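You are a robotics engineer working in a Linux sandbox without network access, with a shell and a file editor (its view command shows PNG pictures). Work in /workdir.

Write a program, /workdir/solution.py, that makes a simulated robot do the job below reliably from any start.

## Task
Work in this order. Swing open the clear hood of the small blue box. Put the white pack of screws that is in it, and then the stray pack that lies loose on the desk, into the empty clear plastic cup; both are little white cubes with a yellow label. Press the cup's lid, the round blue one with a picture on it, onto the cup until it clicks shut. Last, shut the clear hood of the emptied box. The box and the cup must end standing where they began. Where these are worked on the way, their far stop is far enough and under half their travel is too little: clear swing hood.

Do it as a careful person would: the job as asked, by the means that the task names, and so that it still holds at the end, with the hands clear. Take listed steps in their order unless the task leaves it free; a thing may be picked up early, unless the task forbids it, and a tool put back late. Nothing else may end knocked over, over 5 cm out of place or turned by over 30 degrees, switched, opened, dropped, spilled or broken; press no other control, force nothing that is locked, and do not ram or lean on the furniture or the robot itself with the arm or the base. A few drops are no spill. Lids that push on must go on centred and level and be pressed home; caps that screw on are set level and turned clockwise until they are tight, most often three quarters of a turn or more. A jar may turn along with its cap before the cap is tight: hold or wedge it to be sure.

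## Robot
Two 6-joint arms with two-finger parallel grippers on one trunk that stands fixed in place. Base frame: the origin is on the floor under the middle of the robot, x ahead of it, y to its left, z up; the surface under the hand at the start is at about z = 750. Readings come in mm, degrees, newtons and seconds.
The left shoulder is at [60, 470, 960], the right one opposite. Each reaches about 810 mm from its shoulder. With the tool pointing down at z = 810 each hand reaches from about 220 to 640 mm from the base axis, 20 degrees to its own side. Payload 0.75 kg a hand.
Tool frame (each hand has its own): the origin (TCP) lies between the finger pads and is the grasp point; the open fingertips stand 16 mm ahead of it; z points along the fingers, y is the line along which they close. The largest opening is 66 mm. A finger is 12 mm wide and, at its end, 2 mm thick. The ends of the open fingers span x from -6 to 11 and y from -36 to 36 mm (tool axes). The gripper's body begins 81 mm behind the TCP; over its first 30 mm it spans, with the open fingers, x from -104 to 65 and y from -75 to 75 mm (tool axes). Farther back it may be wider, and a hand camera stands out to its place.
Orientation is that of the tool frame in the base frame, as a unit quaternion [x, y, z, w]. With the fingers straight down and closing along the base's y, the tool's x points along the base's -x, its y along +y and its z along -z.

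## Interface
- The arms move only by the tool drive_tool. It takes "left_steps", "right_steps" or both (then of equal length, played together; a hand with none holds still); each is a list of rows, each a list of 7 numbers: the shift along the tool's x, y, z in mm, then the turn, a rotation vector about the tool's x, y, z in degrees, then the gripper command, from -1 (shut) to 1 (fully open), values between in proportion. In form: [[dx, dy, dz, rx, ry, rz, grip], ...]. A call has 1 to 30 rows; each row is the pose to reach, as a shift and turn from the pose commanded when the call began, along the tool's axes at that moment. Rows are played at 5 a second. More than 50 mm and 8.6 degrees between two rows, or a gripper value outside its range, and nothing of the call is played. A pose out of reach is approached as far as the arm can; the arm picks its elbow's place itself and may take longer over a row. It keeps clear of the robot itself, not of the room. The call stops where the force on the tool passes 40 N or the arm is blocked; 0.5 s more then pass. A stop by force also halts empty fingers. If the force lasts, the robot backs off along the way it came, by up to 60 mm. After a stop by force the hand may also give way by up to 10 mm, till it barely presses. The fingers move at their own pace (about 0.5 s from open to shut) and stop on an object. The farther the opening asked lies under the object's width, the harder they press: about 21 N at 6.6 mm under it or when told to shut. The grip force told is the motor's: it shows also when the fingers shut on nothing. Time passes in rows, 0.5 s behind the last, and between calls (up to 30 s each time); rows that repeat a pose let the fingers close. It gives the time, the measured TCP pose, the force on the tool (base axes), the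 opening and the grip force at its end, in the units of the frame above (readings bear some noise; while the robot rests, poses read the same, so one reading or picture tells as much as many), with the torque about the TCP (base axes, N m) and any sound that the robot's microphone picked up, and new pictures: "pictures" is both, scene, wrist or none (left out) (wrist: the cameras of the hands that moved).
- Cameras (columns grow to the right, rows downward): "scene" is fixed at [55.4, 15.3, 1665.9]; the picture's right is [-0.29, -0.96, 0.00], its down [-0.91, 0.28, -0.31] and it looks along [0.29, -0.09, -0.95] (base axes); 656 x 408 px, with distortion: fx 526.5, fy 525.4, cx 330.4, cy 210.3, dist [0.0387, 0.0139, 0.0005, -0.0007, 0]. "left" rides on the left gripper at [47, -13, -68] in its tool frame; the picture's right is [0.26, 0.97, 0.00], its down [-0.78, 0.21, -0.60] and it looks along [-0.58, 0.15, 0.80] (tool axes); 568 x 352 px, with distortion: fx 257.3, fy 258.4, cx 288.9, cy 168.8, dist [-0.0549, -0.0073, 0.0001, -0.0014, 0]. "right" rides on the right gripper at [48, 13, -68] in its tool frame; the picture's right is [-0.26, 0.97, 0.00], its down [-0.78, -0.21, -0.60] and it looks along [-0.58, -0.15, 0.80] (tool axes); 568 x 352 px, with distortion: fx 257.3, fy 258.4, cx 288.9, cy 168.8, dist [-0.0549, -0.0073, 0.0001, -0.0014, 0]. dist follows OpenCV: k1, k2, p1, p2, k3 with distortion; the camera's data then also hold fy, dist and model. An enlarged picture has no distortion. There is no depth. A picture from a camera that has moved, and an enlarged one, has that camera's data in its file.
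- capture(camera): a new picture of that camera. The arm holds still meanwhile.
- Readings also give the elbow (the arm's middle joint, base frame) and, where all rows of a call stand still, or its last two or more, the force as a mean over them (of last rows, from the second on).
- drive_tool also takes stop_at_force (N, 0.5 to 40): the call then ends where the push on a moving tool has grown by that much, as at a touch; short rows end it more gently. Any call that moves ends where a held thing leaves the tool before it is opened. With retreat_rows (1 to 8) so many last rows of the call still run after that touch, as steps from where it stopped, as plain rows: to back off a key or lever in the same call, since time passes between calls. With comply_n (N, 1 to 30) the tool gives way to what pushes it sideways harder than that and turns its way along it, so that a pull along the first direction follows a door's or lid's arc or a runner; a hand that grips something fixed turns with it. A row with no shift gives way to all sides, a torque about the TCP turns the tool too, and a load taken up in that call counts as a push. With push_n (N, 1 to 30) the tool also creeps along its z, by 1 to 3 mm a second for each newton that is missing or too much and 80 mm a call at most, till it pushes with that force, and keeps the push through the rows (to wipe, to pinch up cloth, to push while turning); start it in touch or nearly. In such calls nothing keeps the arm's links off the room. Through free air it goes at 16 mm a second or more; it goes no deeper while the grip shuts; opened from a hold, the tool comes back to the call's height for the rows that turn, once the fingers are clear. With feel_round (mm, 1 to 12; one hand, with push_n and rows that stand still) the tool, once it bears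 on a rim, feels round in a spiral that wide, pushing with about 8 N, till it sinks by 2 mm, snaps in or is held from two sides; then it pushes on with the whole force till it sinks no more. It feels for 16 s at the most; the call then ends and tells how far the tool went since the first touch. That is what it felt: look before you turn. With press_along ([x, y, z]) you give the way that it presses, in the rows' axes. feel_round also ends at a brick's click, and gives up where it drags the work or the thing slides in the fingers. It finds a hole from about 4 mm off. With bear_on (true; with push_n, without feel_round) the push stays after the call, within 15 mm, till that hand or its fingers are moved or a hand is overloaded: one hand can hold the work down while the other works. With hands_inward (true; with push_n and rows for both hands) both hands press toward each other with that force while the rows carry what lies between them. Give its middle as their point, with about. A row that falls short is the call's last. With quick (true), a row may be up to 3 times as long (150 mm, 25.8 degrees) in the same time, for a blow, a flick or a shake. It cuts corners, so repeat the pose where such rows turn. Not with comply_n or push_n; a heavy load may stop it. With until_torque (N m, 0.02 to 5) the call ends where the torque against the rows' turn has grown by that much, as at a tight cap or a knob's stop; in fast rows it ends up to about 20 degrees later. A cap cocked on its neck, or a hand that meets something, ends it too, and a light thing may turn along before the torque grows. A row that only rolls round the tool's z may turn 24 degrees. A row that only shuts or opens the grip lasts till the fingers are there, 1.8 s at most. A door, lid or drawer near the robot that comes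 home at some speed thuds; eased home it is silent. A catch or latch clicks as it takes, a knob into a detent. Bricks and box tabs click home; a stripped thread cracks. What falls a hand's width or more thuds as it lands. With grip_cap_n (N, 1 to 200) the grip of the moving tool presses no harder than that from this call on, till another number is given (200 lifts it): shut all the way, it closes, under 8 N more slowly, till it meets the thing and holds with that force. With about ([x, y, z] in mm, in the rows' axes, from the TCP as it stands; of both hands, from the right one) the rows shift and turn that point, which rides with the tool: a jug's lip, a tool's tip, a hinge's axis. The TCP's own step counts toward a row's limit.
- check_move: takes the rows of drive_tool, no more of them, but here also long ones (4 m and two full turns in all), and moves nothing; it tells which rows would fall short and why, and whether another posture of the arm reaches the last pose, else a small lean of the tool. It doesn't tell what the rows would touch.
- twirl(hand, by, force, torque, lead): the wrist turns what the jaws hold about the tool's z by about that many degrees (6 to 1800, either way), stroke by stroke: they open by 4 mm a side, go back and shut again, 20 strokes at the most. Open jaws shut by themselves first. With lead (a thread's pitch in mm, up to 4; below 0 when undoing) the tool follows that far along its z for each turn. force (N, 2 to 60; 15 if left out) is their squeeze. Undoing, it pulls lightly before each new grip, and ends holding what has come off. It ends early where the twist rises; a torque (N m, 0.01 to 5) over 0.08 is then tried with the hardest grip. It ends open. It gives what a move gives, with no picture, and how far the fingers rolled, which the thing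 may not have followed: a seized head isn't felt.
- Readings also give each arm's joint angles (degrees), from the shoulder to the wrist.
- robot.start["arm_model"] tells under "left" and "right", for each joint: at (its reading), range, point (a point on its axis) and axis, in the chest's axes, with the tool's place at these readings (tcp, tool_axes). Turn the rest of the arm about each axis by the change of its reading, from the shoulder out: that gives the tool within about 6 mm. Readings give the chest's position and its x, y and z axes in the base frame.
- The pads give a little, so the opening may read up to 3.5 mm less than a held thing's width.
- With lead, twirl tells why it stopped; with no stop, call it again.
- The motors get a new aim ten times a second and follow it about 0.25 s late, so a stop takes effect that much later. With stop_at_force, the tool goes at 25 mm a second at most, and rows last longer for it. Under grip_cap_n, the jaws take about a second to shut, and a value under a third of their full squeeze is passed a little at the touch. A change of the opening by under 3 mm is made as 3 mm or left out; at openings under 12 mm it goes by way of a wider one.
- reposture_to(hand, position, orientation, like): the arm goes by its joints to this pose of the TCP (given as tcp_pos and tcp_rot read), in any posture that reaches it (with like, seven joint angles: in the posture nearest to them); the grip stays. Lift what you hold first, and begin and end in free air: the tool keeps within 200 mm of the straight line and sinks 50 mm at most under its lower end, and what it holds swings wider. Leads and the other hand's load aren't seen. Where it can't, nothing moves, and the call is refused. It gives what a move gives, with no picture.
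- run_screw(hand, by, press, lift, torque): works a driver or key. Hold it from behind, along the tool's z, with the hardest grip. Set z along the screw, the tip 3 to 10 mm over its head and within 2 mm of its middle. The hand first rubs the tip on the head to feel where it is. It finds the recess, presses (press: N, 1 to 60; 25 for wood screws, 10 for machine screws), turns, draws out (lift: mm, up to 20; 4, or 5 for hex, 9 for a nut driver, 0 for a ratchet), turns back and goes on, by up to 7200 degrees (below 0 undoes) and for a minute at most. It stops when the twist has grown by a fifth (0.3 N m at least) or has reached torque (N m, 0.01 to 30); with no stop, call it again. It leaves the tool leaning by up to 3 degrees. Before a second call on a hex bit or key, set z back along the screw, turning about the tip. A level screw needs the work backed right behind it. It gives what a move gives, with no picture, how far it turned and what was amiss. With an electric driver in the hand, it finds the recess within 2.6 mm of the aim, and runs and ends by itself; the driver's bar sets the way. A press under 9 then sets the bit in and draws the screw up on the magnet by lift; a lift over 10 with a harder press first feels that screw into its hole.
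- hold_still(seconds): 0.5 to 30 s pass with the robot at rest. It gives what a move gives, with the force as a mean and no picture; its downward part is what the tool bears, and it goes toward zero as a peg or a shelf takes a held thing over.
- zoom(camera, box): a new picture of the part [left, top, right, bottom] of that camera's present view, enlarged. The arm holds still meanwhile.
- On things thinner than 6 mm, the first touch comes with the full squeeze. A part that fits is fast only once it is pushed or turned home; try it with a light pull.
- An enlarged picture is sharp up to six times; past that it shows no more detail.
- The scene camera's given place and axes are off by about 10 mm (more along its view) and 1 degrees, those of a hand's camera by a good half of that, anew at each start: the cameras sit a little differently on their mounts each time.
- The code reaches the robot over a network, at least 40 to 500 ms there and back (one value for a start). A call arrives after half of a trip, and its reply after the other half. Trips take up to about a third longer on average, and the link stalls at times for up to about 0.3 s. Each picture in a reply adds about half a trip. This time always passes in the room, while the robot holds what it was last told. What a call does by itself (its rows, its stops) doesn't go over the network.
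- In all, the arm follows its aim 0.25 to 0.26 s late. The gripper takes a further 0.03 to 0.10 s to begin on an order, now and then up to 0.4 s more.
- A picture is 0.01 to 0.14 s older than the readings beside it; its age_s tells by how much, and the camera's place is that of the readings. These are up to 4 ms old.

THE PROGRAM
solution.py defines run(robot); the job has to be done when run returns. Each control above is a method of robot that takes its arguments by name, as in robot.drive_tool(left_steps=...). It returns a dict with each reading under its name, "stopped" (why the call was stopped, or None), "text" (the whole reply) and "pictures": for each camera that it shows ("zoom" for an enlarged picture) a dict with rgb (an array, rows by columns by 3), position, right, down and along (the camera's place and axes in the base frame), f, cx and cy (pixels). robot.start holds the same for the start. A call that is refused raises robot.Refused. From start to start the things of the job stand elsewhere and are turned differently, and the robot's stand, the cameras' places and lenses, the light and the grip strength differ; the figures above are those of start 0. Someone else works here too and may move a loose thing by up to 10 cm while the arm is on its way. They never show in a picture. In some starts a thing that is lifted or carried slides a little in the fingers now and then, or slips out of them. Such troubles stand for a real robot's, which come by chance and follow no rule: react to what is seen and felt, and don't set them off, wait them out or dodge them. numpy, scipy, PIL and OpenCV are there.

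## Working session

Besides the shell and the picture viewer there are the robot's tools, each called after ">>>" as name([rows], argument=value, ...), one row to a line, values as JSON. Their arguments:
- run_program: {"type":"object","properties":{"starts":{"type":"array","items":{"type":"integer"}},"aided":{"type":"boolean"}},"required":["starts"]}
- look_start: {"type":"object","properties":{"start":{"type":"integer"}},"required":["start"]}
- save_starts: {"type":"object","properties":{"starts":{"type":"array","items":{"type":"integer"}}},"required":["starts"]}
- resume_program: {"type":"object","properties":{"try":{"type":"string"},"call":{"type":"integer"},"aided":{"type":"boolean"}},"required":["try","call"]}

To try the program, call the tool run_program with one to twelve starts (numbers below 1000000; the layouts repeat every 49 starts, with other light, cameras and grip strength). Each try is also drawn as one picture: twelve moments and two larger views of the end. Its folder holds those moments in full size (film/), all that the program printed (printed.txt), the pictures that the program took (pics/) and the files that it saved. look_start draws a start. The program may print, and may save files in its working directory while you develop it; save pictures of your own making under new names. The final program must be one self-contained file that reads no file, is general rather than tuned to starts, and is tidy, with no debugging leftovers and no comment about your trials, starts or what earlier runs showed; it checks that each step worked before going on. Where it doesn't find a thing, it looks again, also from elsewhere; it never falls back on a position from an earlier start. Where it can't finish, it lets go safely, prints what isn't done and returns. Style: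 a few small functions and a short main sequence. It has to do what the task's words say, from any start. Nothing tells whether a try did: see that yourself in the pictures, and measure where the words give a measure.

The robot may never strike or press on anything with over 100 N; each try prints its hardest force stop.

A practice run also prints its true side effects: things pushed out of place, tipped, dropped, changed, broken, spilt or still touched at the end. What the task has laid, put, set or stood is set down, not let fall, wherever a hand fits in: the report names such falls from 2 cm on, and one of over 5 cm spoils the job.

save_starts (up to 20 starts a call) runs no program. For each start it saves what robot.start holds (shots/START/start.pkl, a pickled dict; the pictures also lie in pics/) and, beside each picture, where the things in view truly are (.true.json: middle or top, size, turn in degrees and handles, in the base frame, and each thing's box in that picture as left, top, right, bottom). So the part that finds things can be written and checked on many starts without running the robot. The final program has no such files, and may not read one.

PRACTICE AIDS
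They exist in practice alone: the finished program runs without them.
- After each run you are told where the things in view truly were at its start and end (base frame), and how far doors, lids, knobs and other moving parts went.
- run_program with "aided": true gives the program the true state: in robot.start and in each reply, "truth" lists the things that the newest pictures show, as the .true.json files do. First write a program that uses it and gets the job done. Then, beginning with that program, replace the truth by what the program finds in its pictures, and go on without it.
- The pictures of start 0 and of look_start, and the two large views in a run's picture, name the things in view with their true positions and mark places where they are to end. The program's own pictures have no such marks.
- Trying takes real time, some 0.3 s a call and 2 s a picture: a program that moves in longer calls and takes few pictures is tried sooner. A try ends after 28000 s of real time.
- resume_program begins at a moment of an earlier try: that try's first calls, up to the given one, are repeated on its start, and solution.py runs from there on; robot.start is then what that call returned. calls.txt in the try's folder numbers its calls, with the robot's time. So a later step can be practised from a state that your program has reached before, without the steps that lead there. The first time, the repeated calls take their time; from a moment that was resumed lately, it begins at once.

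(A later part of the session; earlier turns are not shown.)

```bash
cd /workdir && ls && wc -l src/* && md5sum solution.py bak/solution_065.py && diff -r src bak/src_065 | head -150
```

```text
__pycache__
au.py
bak
build.sh
dv.py
ed.py
em.py
ev.py
ff.py
ff2.py
final.sh
fm.npy
g.sh
jumps.py
kin.py
lg.sh
lib0.py
mk11.py
mkexp.sh
mkin.py
mkset.py
mont.py
names.py
pics
plan.py
runs
sh.py
shots
sim.py
simall.sh
simf.py
simm.py
simp.py
simr.py
slides.py
solution.py
src
start0
t1.py
t10.py
t11.py
t12.py
t13.py
t14.py
t15.py
t16.py
t17.py
t18.py
t19.py
t2.py
t20.py
t21.py
t22.py
t23.py
t24.py
t25.py
t26.py
t27.py
t28.py
t29.py
t3.py
t30.py
t31.py
t32.py
t33.py
t34.py
t35.py
t36.py
t37.py
t38.py
t39.py
t4.py
t40.py
t41.py
t42.py
t5.py
t50.py
t51.py
t52.py
t6.py
t7.py
t8.py
t9.py
tab.py
tb.py
tb2.py
tb3.py
tc.py
tr.py
tw.py
tx.py
util.py
v
x1.py
x10.py
x2.py
x3.py
x4.py
x5.py
x6.py
x7.py
x8.py
x9.py
    6 src/0_head.py
  239 src/a_arm.py
  163 src/b_see.py
  110 src/c_things.py
  124 src/d_hand.py
   35 src/dev.py
  733 src/e_job.py
  106 src/old_b_see.py
  314 src/old_e_job.py
   24 src/x_util.py
 1854 total
cfc8be3ea2a5c8a9246f7a7815f078fd  solution.py
1df320e135ab36e3633c0209e13aaa37  bak/solution_065.py
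diff -r src/c_things.py bak/src_065/c_things.py
84c84
< STACKED = [PALE._replace(level=DESK + height) for height in (29, 43, 57, 71)]       # in the tapering cup
---
> STACKED = [PALE._replace(level=DESK + 42), PALE._replace(level=DESK + 64)]      # in the tapering cup
diff -r src/e_job.py bak/src_065/e_job.py
13d12
<         self.heap = DESK            # how high the packs lie in the cup
271d269
<     spots = box.pos, job.homes.get("box", box.pos)      # the arm has to be at ease also when the box is slid home
277,278c275
<         pos, rot = pose(0, 22, least)
<         if all(job.left.reaches(pos + spot - box.pos, rot, SPAN[0] - 10 + pitch) for spot in spots):
---
>         if job.left.reaches(*pose(0, 22, least), SPAN[0] + 0.7 * pitch):
377c374
<     pushes = iter([(17, 33), (20, 36), (23, 38)])
---
>     pushes = iter([(17, 33), (23, 36), (23, 38)])
470,471c467,468
< def shows_in_cup(job, hand, rot):
<     """Does a look into the cup, from above or else aslant, show a pack on top of what it held before?"""
---
> def shows_in_cup(job, hand, name, rot):
>     """Does a look into the cup, from above or else aslant, show this pack in it? The second one covers the first."""
477,480c474,476
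<         top = max((recognise(view, kind, cup.pos, 8, lean=8) for kind in STACKED), key=lambda sight: sight.match)
<         log('incup', 'pack' if job.heap == DESK else 'stray', back, top.match, top.pos[2], top.pos[2] - job.heap, STATE(job.robot)) #DBG
<         if top.match > 0.6 and top.pos[2] > job.heap + 11:
<             job.heap = top.pos[2]
---
>         first, second = (recognise(view, kind, cup.pos, 8, lean=8).match for kind in STACKED)
>         log('incup', name, back, first, second, STATE(job.robot)) #DBG
>         if max(first, second) > 0.56 and (name == "pack" or second > first - 0.05):
521c517
<     must(shows_in_cup(job, hand, rot), f"the {name} is not in the cup")
---
>     must(shows_in_cup(job, hand, name, rot), f"the {name} is not in the cup")
```

```bash
cd /workdir && cat build.sh final.sh && ./build.sh && cat src/e_job.py
```

```text
#!/bin/bash
cd /workdir; cat src/a_arm.py src/b_see.py src/c_things.py src/d_hand.py src/e_job.py $1 src/x_util.py src/dev.py > solution.py; python -m py_compile solution.py
#!/bin/bash
cd /workdir; cat src/0_head.py src/a_arm.py src/b_see.py src/c_things.py src/d_hand.py src/e_job.py | grep -v '#DBG' > solution.py; python -m py_compile solution.py; wc -l solution.py; awk 'length>120{print FILENAME": "FNR": "length}' solution.py


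# ---------------------------------------------------------------- finding things and ways to them

class Job:
    """The two hands, what each thing may look like, where it was last seen, and where it has to end."""

    def __init__(self, robot):
        self.robot, self.things, self.homes, self.misses, self.troubles = robot, {}, {}, [], 0
        self.wanted = {"box": [BOX], "lid": [LID, FALLEN], "cup": [CUP], "stray": [PACK]}
        self.first_views = None     # the scene as it was at the start
        self.untouched = True       # the box's pack has not been reached for yet
        self.heap = DESK            # how high the packs lie in the cup
        self.left, self.right = Hand(robot, "left"), Hand(robot, "right")

    def use(self, hand):
        (self.right if hand is self.left else self.left).park()
        return hand

    def others(self, *names):
        return [thing for name, thing in self.things.items() if name not in names]

    def place(self, name, pos, kind=None):
        kind = kind or self.things[name].kind
        self.things[name] = self.things[name]._replace(kind=kind, pos=at_height(pos, kind.level))

    def align(self, name, sight):
        """Each camera is a little off about places, so all things shift with the one that was seen last."""
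        way = sight.pos - self.things.get(name, sight).pos
        for other, thing in self.things.items():
            self.place(other, thing.pos + way)

    def see(self, hand, name, radius=20, moved=False):
        sight = hand.sight(self.things[name], radius)
        if sight is None:
            self.misses.append((name, self.things[name].pos))
            raise Trouble(f"the {name} is not where it was")
        if not moved:
            self.align(name, sight)
        self.things[name] = sight
        return sight


def scene_views(job, centres):
    overview = View(job.robot.capture(camera="scene")["pictures"]["scene"])
    return [View(job.robot.zoom(camera="scene", box=overview.window(centre, 160))["pictures"]["zoom"])
            for centre in centres]


def overlook(job, point):
    """Bring the nearer hand to where its camera has a point well in view."""
    hand = job.use(job.left if point[1] >= 0 else job.right)
    rot = attitude(hand.bearing(point))
    hand.travel(at_height(point, CRUISE + 80) + 150 * backward(rot), rot)
    return hand


def hand_views(job, centres):
    return [overlook(job, centre).look(centre, 160) for centre in centres]


def search(job, viewer):
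    """The best sight of each wanted thing on the whole desk, or None if one of them does not show."""
    centres = [vec(x, y, DESK + 50) for y in (200, 0, -200, -400) for x in (290, 490)]
    views, found = viewer(job, centres), {}
    job.first_views = job.first_views or views
    for name, kinds in job.wanted.items():
        if name in found:
            continue
        avoid, shown = [sight for other, sight in found.items() if (name, other) != ("pack", "box")], views
        if PALE in kinds and viewer is scene_views:     # much of the clutter has a pack's bare outline
            shown = [view.changes(first, job.others()) for view, first in zip(views, job.first_views)]
        elif PALE in kinds:
            kinds = [PACK]
        sights = [recognise(view, kind, centre, 145, avoid, 0.7 if viewer is scene_views else 3)
                  for view, centre in zip(shown, centres) for kind in kinds]

        def merit(sight):
            missed = sum(apart(sight.pos, pos) < 45 for missing, pos in job.misses if missing == name)
            return sight.match * 0.8 ** missed - min(apart(sight.pos, job.things.get(name, sight).pos), 100) / 800

        sight = max(sights, key=merit)
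        log('survey', name, sight.kind.level, sight.pos, np.array(sorted(s.match for s in sights)[-6:]) * 100, TRUTH(job.robot, sight)) #DBG
        if sight.match < sight.kind.least:
            print(f"The {name} does not show.")
            return None
        if sight.kind is LID and "stand" in job.things and apart(sight.pos, job.things["cup"].pos) < 40:
            name, sight = "cup", sight._replace(kind=SEALED)        # the lid lies on the cup and hides it
        level = turn([0, 0, heading(sight.rot[:, 0])])
        found[name] = sight._replace(pos=at_height(sight.pos, sight.kind.level), rot=level)
    return found


def survey(job, viewer):
    """Find the things, if need be with the hands' cameras, and look closely at the box and the cup."""
    found = must(search(job, viewer) or viewer is scene_views and search(job, hand_views), "a thing is not to be seen")
    job.align("box", found["box"])
    before = job.things
    job.things = {name: thing for name, thing in before.items() if name not in job.wanted} | found
    if "lid" in found and found["lid"].kind is FALLEN and before.get("lid", found["lid"]).kind is LID:
        job.things.setdefault("stand", before["lid"]._replace(kind=STAND))
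    if "stray" in found:
        job.wanted["stray"] = [PALE, TIPPED]
    if "pack" in found:     # the packs look alike; they are told apart by the one that has stayed put
        twins = job.things["pack"], job.things["stray"]
        job.things["pack"], job.things["stray"] = min(twins, twins[::-1], key=lambda pair: min(
            apart(pair[0].pos, before["pack"].pos), apart(pair[1].pos, before["stray"].pos)))
    view_box(job)
    job.homes.setdefault("cup", job.see(overlook(job, job.things["cup"].pos), "cup", 60).pos)


def backward(rot):
    """The level direction away from where a hand's camera looks."""
    return unit(at_height(rot[:, 0], 0))


def choose(job, hand, name, places, rots, opening, slide=0, least=7):
    """The first of the roomiest attitudes in which the hand brings its fingertips to each place, clear of other things.

    It comes down wide open, and may have to slide up from so far back. After trouble it makes do with less room.
    """
    narrow, wide, ways = hull(opening) + TIP, hull(OPEN) + TIP, []
    for rot in rots:
        tcps = [place - rot @ TIP for place in places]
        overs = [hand.drawn_in(over, rot) for tcp in tcps for over in (tcp - 38 * rot[:, 2], at_height(tcp, CRUISE))]
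        bodies = [tcp + back * backward(rot) + narrow @ rot.T for tcp in tcps for back in {0, slide}]
        room = clearance(np.concatenate(bodies + [over + wide @ rot.T for over in overs]), job.others(name))
        if room > least - 1.5 * job.troubles:
            stretched = max(hand.span(tcp, rot) for tcp in tcps) > SPAN[0]
            ways.append((-(min(room, 16) // 4), stretched, rot, tcps + overs))
    ways.sort(key=lambda way: way[:2])
    return next((rot for _, _, rot, tcps in ways if all(hand.reaches(tcp, rot) for tcp in tcps)), None)


def attitudes(hand, point, pitches, yaws=range(0, 360, 15)):
    """Attitudes in the order of liking: upright first, and facing away from the shoulder."""
    bearing = hand.bearing(point)
    pairs = [((yaw - bearing + 180) % 360 - 180, pitch) for yaw in yaws for pitch in pitches]
    pairs.sort(key=lambda pair: abs(pair[0]) + 10 * abs(pair[1]))
    return [attitude(bearing + yaw, pitch) for yaw, pitch in pairs if abs(yaw) <= 120]


def home_in(job, hand, name, rot, distances):
    """Come down on a thing along the fingers, looking at it from each of these distances."""
    expected = job.things[name].pos
    first = expected - distances[0] * rot[:, 2]
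    wider = first + 0.4 * (distances[0] - 50) * backward(rot)       # shows more of what lies round it
    hand.travel(wider if hand.reaches(wider, rot) else first, rot)
    thing = job.see(hand, name, 55)
    must(apart(thing.pos, expected) < 40 or job.troubles, f"the {name} has been moved")
    for distance in distances[1:]:
        hand.move(hand.drawn_in(thing.pos - distance * rot[:, 2], rot), rot)
        thing = job.see(hand, name)
    return thing


def on_box(box, x, z, y=0):
    """A point measured from the middle of the hood's axis."""
    return box.pos + box.rot @ [x, y, HINGE + z]


def free_spots(job, name, near, room):
    """Places on the desk before the box with this much room round them, the near and roomy ones first.

    After trouble the order is stirred, so that a bad choice is not repeated.
    """
    corner = at_height(job.things["box"].pos, DESK)
    spots = [corner + [x, y, 0] for x in range(-170, -49, 20) for y in range(-400, 1, 20)]
    rated = [(spot, clearance(spot, job.others(name))) for spot in spots]
    rated.sort(key=lambda pair: apart(pair[0], near) - 3 * min(pair[1], 85) + np.random.uniform(0, 30 * job.troubles))
    return [spot for spot, free in rated if free > room]


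# ---------------------------------------------------------------- taking and setting down

SLIDE = 24.0                # how far beside a round thing the fingers come down


def close_on(job, hand, name, force):
    """Shut the fingers on a thing and note how it sits in them."""
    thing = job.things[name]
    width = hand.grip(0, force)
    must(thing.kind.width - 8 < width < thing.kind.width + 3, f"the {name} is not in the fingers")
    hand.load = Load(name, (thing.pos - hand.pos) @ hand.rot, width, -np.degrees(np.arcsin(hand.rot[2, 0])))


def release(job, hand):
    """Open the fingers and lift them, off a round thing sideways first; it is taken to stand where it was held."""
    name, offset = hand.load[:2]
    job.place(name, hand.pos + hand.rot @ offset)
    hand.load = None
    hand.grip(min(hand.width + 16, OPEN))
    if not job.things[name].kind.square:
        hand.move(hand.pos + SLIDE * backward(hand.rot), step=5)
    hand.move(hand.pos + 40 * UP, step=8)
    hand.opening = OPEN


def way_to(job, hand, name, pitches, thing=None, least=7):
    """The attitude in which to take a thing, or one that would lie so; a pack is taken by two of its sides."""
    thing = thing or job.things[name]
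    yaws = heading(thing.rot[:, 0]) + np.arange(0, 360, 90 if thing.kind.square else 15)
    tips = at_height(thing.pos, max(thing.kind.top - 11, DESK + 2))
    return choose(job, hand, name, [tips], attitudes(hand, tips, pitches, yaws),
                  min(thing.kind.width + 18, OPEN), 0 if thing.kind.square else SLIDE, least)


def spot_for(job, hand, kind):
    """A spot where the right hand can take this hand's load from above: its pose there, and this hand's attitude."""
    name, pitch = hand.load.name, hand.load.pitch
    for room, most, lean, spot in product((16, 7), (50, 38), (0, 15), free_spots(job, name, hand.pos, 55)):
        rot = choose(job, hand, name, [spot + 10 * UP], attitudes(hand, spot, [min(pitch, most)]), OPEN, least=room)
        if rot is not None:
            thing = Sight(kind, at_height(spot, kind.level), turn([0, 0, heading(rot[:, 1])]), (), 1)
            if way_to(job, job.right, name, [lean], thing, room) is not None:
                return thing, rot
    raise Trouble(f"there is no room for the {name}")


def set_down(job, hand):
    name, offset = hand.load[:2]
    kind = job.things[name].kind
    thing, rot = spot_for(job, hand, PACK if kind is BOXED else FALLEN if name == "lid" else kind)
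    place = thing.pos + 2 * UP - rot @ offset
    hand.travel(place + 25 * UP, rot)
    hand.move(place, rot, 6)
    must(hand.pos[2] < place[2] + 8, f"something lies under the {name}")
    job.things[name] = thing
    release(job, hand)


def pinch(job, hand, name, rot, depth, force):
    """Take a round thing by its rim; the fingers come down beside it and slide in level.

    If it does not show from there, a second look from above has to bear out that it is still in its place.
    """
    hand.opening = OPEN
    aside, depth = SLIDE * backward(rot), min(depth, job.things[name].kind.level - DESK - 2)
    for distances in ((110, 55), (55,)):
        thing = home_in(job, hand, name, rot, distances)
        hand.move(thing.pos + aside + 8 * UP - rot @ TIP, rot)
        hand.move(thing.pos + aside - depth * UP - rot @ TIP, rot, 6, within=1.5)
        beside = hand.sight(thing, 10)
        if beside:
            thing = job.things[name] = beside
            break
        if len(distances) > 1:
            hand.move(hand.pos + 30 * UP, rot, 8)
    hand.move(thing.pos - depth * UP - rot @ TIP, rot, 5)
    close_on(job, hand, name, force)
    return thing


# ---------------------------------------------------------------- the hood

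ASTRIDE = 60.0              # the fingers' opening on the hood, so that opening them fully frees it
# The hand's leans in a twist; the arch's shape lets it open best when upright and shut best when leant back.
OPENING, SHUTTING = np.linspace(24, 8, 6), np.linspace(18, 45, 10)


def arch(angle):
    return outline(np.insert(ARCH, 1, 0, 1), 240)[:, 0] @ turn([0, angle, 0]).T


def stance(job, least):
    """How the left hand gets at the hood, one finger before it and one behind, leaning back by least or more.

    Gives a function to the tool's pose from the fingertips' place and their lean.
    """
    box = job.things["box"]
    spots = box.pos, job.homes.get("box", box.pos)      # the arm has to be at ease also when the box is slid home
    for pitch in range(0, 21, 2):
        def pose(x, z, lean, pitch=pitch):
            rot = box.rot @ turn([0, -lean, 0]) @ attitude(-90, pitch)
            return on_box(box, x, z) - rot @ TIP, rot

        pos, rot = pose(0, 22, least)
        if all(job.left.reaches(pos + spot - box.pos, rot, SPAN[0] - 10 + pitch) for spot in spots):
            break
    return pose


def before_box(job, thing, margin):
    """Would the left hand meet this thing while it works the hood, or reaches into the full box?"""
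    box = job.things["box"]
    poses = [stance(job, SHUTTING[0])(-13, 13, SHUTTING[-1])]
    if in_box(job, "pack"):
        poses.append((on_box(box, -24, -14), box.rot @ attitude(0, 57)))
    return min(gap(pos + (hull(OPEN) + TIP) @ rot.T, thing) for pos, rot in poses) < margin


def view_box(job):
    """Look at the box from the side, where the hood's angle shows."""
    hand = job.use(job.left)
    hand.opening = OPEN
    fresh = apart(hand.pos, job.things["box"].pos) > 100
    for offset in ([-100, 0, 200], [-20, 0, 122])[not fresh:]:
        rot = job.things["box"].rot @ turn([0, -25, 0]) @ attitude(-90)
        hand.travel(on_box(job.things["box"], 0, -15) - rot @ offset, rot)
        box = job.see(hand, "box", 85 if fresh else 30, moved=not fresh)
    return box


def twist_hood(job, leans, pushes):
    """Set the fingers astride the hood, slide the box home, and turn the hood past its catch, bearing down on it."""
    hand, box, place = job.left, job.things["box"], stance(job, min(leans))
< truncated lines 311-394 >
...e packs

ANY_PITCH = (0, 15, -15, 22, -22, 30, -30, 40, -40, 50, -50)


def in_box(job, name):
    """Is a pack in the box, or so close before it that it has to be taken from the front?"""
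    if name not in job.things:
        return job.untouched
    x, y, _ = (job.things[name].pos - job.things["box"].pos) @ job.things["box"].rot
    return -75 < x < 35 and abs(y) < 35


def aim_at_label(hand, pack):
    """How far a pack is from where it was thought to be, by its label as the hand sees it on its way in."""
    view = hand.look(pack.pos - 10 * UP, 45)
    label = max((snap(view, label_model, pack.pos + pack.rot @ [0, y, z], pack.rot, [1.5, 6, 3, 2, 2, 2], 14)
                 for y, z in product((-10, -5, 0, 5, 10), (-4, 0, 4))), key=lambda sight: sight.match)
    log('label', label.pos - pack.pos, turn_of(label.rot @ pack.rot.T), label.match) #DBG
    return label.pos - pack.pos if label.match > 0.5 else np.zeros(3)


def draw_out(job, hand, name):
    """Reach in under the open hood, over the tray's rim, and draw the pack out."""
    box = home_in(job, hand, "box", job.things["box"].rot @ attitude(0, 30), (150, 105))
    if job.things.setdefault(name, box).kind is not TIPPED:
        job.place(name, job.things[name].pos, BOXED)
    job.wanted[name], job.untouched = [PALE, TIPPED], False
    pack, box = job.see(hand, name, 25, moved=True), box._replace(pos=hand.recall(BOX))
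    x, y, _ = (pack.pos - box.pos) @ box.rot
    log('pack in box', x, y, heading(box.rot.T @ pack.rot[:, 0])) #DBG
    rot = box.rot @ attitude(0, 57)
    grasp = on_box(box, min(x - 2, -6), -23, y) - rot @ [0, 0, 16]
    hand.opening = 40
    hand.move(grasp - 75 * rot[:, 2], rot)
    hand.move(grasp - 35 * rot[:, 2], rot)
    shift = aim_at_label(hand, pack)
    grasp, job.things[name] = grasp + shift, pack._replace(pos=pack.pos + shift)
    hand.move(grasp - 27 * rot[:, 2], rot, 6, within=1.2)
    hand.move(grasp, rot, 6)
    close_on(job, hand, name, 16)
    hand.move(grasp - 60 * rot[:, 2] + 2 * UP, rot, 6)
    hand.move(hand.pos + 70 * UP, box.rot @ attitude(0, 45))


def unbox(job, name):
    """Take a pack from the box's front with the left hand, and set it on the desk for the right one."""
    if job.things["box"].extra[0] < HOOD_TRAVEL - 7:
        open_hood(job)
    bring_cup(job)
    hand, box = job.use(job.left), job.things["box"]
    if apart(job.things.get(name, box).pos, box.pos) < 40:
        draw_out(job, hand, name)
    else:
        take_pack(job, hand, name, box.rot @ attitude(0, 30))
    set_down(job, hand)


def take_pack(job, hand, name, rot):
    job.use(hand)
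    hand.opening = OPEN
    pack = home_in(job, hand, name, rot, (160, 90, 45))
    rot = turn([0, 0, (heading(pack.rot[:, 0]) - heading(rot[:, 1]) + 45) % 90 - 45]) @ rot
    grasp = at_height(pack.pos, pack.kind.top - 11) - rot @ TIP
    hand.opening = 44
    hand.move(grasp - 20 * rot[:, 2], rot, within=1.5)
    hand.move(grasp, rot, 6)
    close_on(job, hand, name, 16)
    hand.move(grasp - 45 * rot[:, 2] + 5 * UP, rot, 8)


def move_pack(job, name):
    """Fetch a pack from where it lies awkwardly to a free spot."""
    for hand in (job.right, job.left):
        rot = way_to(job, hand, name, ANY_PITCH)
        if rot is not None:
            take_pack(job, hand, name, rot)
            return set_down(job, hand)


def shows_in_cup(job, hand, rot):
    """Does a look into the cup, from above or else aslant, show a pack on top of what it held before?"""
    hand.opening = OPEN
    for back in (0, 35):
        hand.travel(job.things["cup"].pos + 62 * UP + back * backward(rot), rot)
        cup = job.things["cup"] = hand.sight(job.things["cup"], 35) or job.things["cup"]
        view = hand.look(cup.pos - 35 * UP, 45)
        top = max((recognise(view, kind, cup.pos, 8, lean=8) for kind in STACKED), key=lambda sight: sight.match)
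        log('incup', 'pack' if job.heap == DESK else 'stray', back, top.match, top.pos[2], top.pos[2] - job.heap, STATE(job.robot)) #DBG
        if top.match > 0.6 and top.pos[2] > job.heap + 11:
            job.heap = top.pos[2]
            return True
    return False


def lower_into_cup(job, hand, rot):
    """Let the held pack go inside the cup's mouth, as deep as the fingers fit.

    It hides much of the cup, so the hand looks from one side and from above, and if need be from the other side.
    """
    seen = None
    for side in (-100, 80):
        hand.travel(job.things["cup"].pos + rot @ [0, side, -110], rot)
        seen = hand.sight(job.things["cup"], 55) or seen
        cup = seen or job.things["cup"]
        hand.move(cup.pos + 55 * UP, rot)
        above = hand.sight(cup, 10)
        if above and (seen or above.match > CUP.least):
            seen = above
            break
    cup = job.things["cup"] = must(seen, "the cup is not where it was")
    hand.move(cup.pos + 20 * UP - rot @ TIP, rot, within=1.5)
    hand.move(cup.pos - 4 * UP - rot @ TIP, rot, 6)
    log('drop', STATE(job.robot)) #DBG
    hand.load = None
    hand.grip(hand.width + 6)
    hand.grip(hand.width - 14)      # opened, the fingers may be wedged in the mouth, and would lift the cup
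    hand.move(cup.pos + 30 * UP - rot @ TIP, rot, 8)


def put_in_cup(job, name):
    if in_box(job, name):
        unbox(job, name)
    bring_cup(job)
    hand = job.right
    if way_to(job, hand, name, ANY_PITCH[:3]) is None:
        move_pack(job, name)
    take_pack(job, hand, name, must(way_to(job, hand, name, ANY_PITCH[:3]), f"there is no way to the {name}"))
    rot = over_cup(job)
    with suppress(Slip):        # it may have fallen into the cup all the same
        lower_into_cup(job, hand, rot)
    must(shows_in_cup(job, hand, rot), f"the {name} is not in the cup")
    del job.things[name], job.wanted[name]


# ---------------------------------------------------------------- the cup and its lid

def over_cup(job):
    return must(way_to(job, job.right, "cup", (0, 10)), "there is no way to the cup")


def way_for_cup(job, start, end):
    """The way from one spot to another, the hand that can carry the cup low along it, and its attitude for that."""
    way = np.linspace(at_height(start, DESK), at_height(end, DESK), 13)
    if clearance(way[2:-2], job.others("cup")) > job.things["cup"].kind.radius:
        for pitch, hand in product((0, 10, 20, 30), (job.right, job.left)):
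            rot = choose(job, hand, "cup", way[::6] + 80 * UP, attitudes(hand, start, [pitch]), OPEN, SLIDE)
            if rot is not None:
                return way[-1] - way[0], hand, rot
    return None


def route_for_cup(job, spots):
    """The legs by which the cup gets to one of these spots: straight, or else with a stop between."""
    start = job.things["cup"].pos
    routes = [[spot] for spot in spots]
    routes += [[stop, spot] for spot in spots[:2] for stop in free_spots(job, "cup", (start + spot) / 2, 55)[:25]]
    legs = ([way_for_cup(job, *ends) for ends in zip([start] + route, route)] for route in routes)
    return must(next(filter(all, legs), None), "there is no way for the cup")


def carry_cup(job, way, hand, rot):
    cup = pinch(job, job.use(hand), "cup", rot, 10, 8)
    start = hand.pos
    hand.move(start + 15 * UP, rot, 5)
    hand.move(start + way + 15 * UP, rot, 10)
    hand.move(start + way, rot, 4)
    release(job, hand)
    must(apart(home_in(job, hand, "cup", rot, [55]).pos, cup.pos + way) < 15, "the cup is not where it was set")


def suits_cup(job, spot, pitches, margin):
    """On this spot, could the right hand get at the cup, and would it leave the box and the stray pack free?"""
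    def stray_free():
        return any(way_to(trial, hand, "stray", ANY_PITCH) is not None for hand in (job.right, job.left))

    trial = copy(job)
    trial.things = dict(job.things)
    trial.place("cup", spot)
    if before_box(job, trial.things["cup"], margin) or way_to(trial, job.right, "cup", pitches) is None:
        return False
    if "stray" not in job.things or stray_free():
        return True
    del trial.things["cup"]
    return not stray_free()


def bring_cup(job):
    """Stand the cup where it suits, with some play, unless it does so where it is."""
    cup, play = job.things["cup"], (vec(6, 10, 0), vec(-8, -4, 0), vec(5, -8, 0))
    if not suits_cup(job, cup.pos, (0, 10), 14):
        spots = (spot for spot in free_spots(job, "cup", cup.pos, 65)
                 if all(suits_cup(job, spot + shift, [0], 20) for shift in play))
        for leg in route_for_cup(job, list(islice(spots, 6))):
            carry_cup(job, *leg)


def way_home(job):
    """The way from the cup to where it began, measured in the scene camera if that shows it both now and then."""
    job.use(job.left).park()
    cup = job.things["cup"]
    way = job.homes["cup"] - cup.pos
    now = recognise(scene_views(job, [cup.pos])[0], cup.kind, cup.pos, 80, lean=0.7)
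    then = max((recognise(view, CUP, now.pos + way, 45, lean=0.7) for view in job.first_views),
               key=lambda sight: sight.match)
    log('way home', way, then.pos - now.pos, now.match, then.match) #DBG
    return at_height(then.pos - now.pos if all(s.match > s.kind.least for s in (now, then)) else way, 0)


def return_cup(job, early=False):
    """Stand the cup where it began; early, only if it leaves the way to the hood free there."""
    for _ in range(4):
        cup = job.things["cup"]
        home = cup.pos + way_home(job)
        if apart(home, cup.pos) < 15 or early and before_box(job, cup._replace(pos=home), 24):
            return
        carry_cup(job, *route_for_cup(job, [home])[0])
    raise Trouble("the cup does not get back to where it began")


def lay_lid(job):
    """Take the lid and lay it on the cup, centred and level."""
    bring_cup(job)
    hand = job.use(job.right)
    hand.clicked = False
    ways = ([way_to(job, hand, name, [pitch]) for name in ("lid", "cup")] for pitch in (0, 10, 20, 30))
    ways = (way for way in ways if all(rot is not None for rot in way))
    rot, above = must(next(ways, None), "there is no way for the lid")
    cup = home_in(job, hand, "cup", above, (90, 35))
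    lid = pinch(job, hand, "lid", rot, 9, 16)
    if lid.kind is LID:
        job.things["stand"] = lid._replace(kind=STAND)
    hand.move(hand.pos + 30 * UP, rot, 6)
    cup = cup._replace(pos=hand.recall(CUP))
    hand.travel(cup.pos + 45 * UP, above)
    middle = hand.pos + hand.rot @ hand.load.offset
    held = snap(hand.look(middle, 45), lid_model, middle, hand.rot @ rot.T, [3, 3, 3, 5, 5, .01], 12)
    log('held', (held.pos - hand.pos) @ hand.rot, hand.load.offset, turn_of(held.rot), held.match) #DBG
    must(held.match > LID.least, "the lid has shifted in the fingers")
    rot = turn(np.degrees(np.cross(above @ hand.rot.T @ held.rot[:, 2], UP))) @ above
    seat = at_height(cup.pos, SEALED.level) - 0.5 * backward(rot) - rot @ hand.rot.T @ (held.pos - hand.pos)
    hand.move(seat + 12 * UP, rot, 6, within=1)
    hand.move(seat, rot, 3)
    hand.follow([(seat, rot)] * 2, 7)
    log('probe', hand.pos - seat, vec(*hand.reply['right_contact_force'])) #DBG
    must(hand.pos[2] > seat[2] - 5.5, "the cup is not under the lid")
    hand.ease()
    log('lid', hand.pos - seat, vec(*hand.reply['right_contact_force']), hand.width, STATE(job.robot)) #DBG
    release(job, hand)
    del job.things["lid"]
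    job.place("cup", cup.pos, SEALED)


def take_lid_off(job):
    """Take a lid that lies badly on the cup and set it on the desk."""
    hand, rot = job.use(job.right), over_cup(job)
    job.things["lid"] = job.things["cup"]
    job.place("cup", pinch(job, hand, "lid", rot, 9, 16).pos, CUP)
    hand.move(hand.pos + 30 * UP, rot, 6)
    set_down(job, hand)


def press_lid(job):
    """Press on the middle of the lid with the fingertips, harder and harder, till it clicks."""
    hand, rot = job.use(job.right), over_cup(job)
    touch = home_in(job, hand, "cup", rot, [50]).pos - rot @ TIP
    must(hand.tilt < 3.3 + job.troubles, "the lid lies askew")
    hand.opening = 30
    hand.move(touch + 15 * UP, rot, within=1.5)
    hand.move(touch + 3 * UP, rot, 4)
    for push in (4, 8, 12, 16, 19, 22, 25, 27, 29, 31):
        hand.follow([(touch, rot)] * 2, push)
        log('press', push, hand.pos - touch, vec(*hand.reply['right_contact_force']), STATE(job.robot)[-2:]) #DBG
        if hand.clicked:
            break
    hand.follow([(touch, rot)] * 2, 4)
    hand.move(touch + 40 * UP, rot, 8)
    hand.opening = OPEN


def shut_cup(job):
    hand = job.right
    if job.things["cup"].kind is SEALED and not hand.clicked:
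        take_lid_off(job)
    if job.things["cup"].kind is CUP:
        lay_lid(job)
        if not hand.clicked:
            press_lid(job)
    must(hand.clicked, "the lid does not click")
    job.wanted = {"box": [BOX], "cup": [SEALED]}
    home_in(job, hand, "cup", over_cup(job), [50])


# ---------------------------------------------------------------- the job

def let_go(job, hand):
    """Set down what a hand still holds, and take the hand away."""
    if hand.load and hand.load.name == "cup":
        hand.move(at_height(hand.pos, job.things["cup"].kind.level - (hand.rot @ hand.load.offset)[2]), step=4)
        release(job, hand)
    if not hand.load and hand.opening == 0 and hand.width > 2:
        hand.grip(min(hand.width + 10, OPEN))
    if hand.pos[2] < CRUISE - 30:
        with suppress(Trouble):
            hand.move(hand.pos - 60 * hand.rot[:, 2], step=8)
    if hand.load:
        set_down(job, hand)
    hand.opening = OPEN
    hand.park()


def attempt(job, step):
    """Do a step; after trouble clear the hands, find the things anew, by turns with other cameras, and try again."""
    job.troubles = 0
    for viewer in (None if job.things else scene_views, scene_views, scene_views, hand_views, scene_views, hand_views):
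        try:
            if viewer:
                let_go(job, job.left)
                let_go(job, job.right)
                survey(job, viewer)
            step(job)
            return True
        except Exception as trouble:        # also a refused call, or a fit that has no solution
            print("Trouble:", trouble)
            job.troubles += 1
            log('TROUBLE', trouble, STATE(job.robot)) #DBG
    return False


def run(robot):
    job = Job(robot)
    steps = [("open the hood", open_hood),
             ("put the box's pack into the cup", lambda job: put_in_cup(job, "pack")),
             ("put the stray pack into the cup", lambda job: put_in_cup(job, "stray")),
             ("press the lid onto the cup", shut_cup),
             ("bring the cup back", lambda job: return_cup(job, early=True)),
             ("shut the hood", shut_hood),
             ("leave the cup where it began", return_cup)]
    while steps and attempt(job, steps[0][1]):
        steps.pop(0)
    for hand in (job.left, job.right):
        with suppress(Exception):
            let_go(job, hand)
    print("Not done: " + ", ".join(words for words, _ in steps) if steps else "Done.")
```

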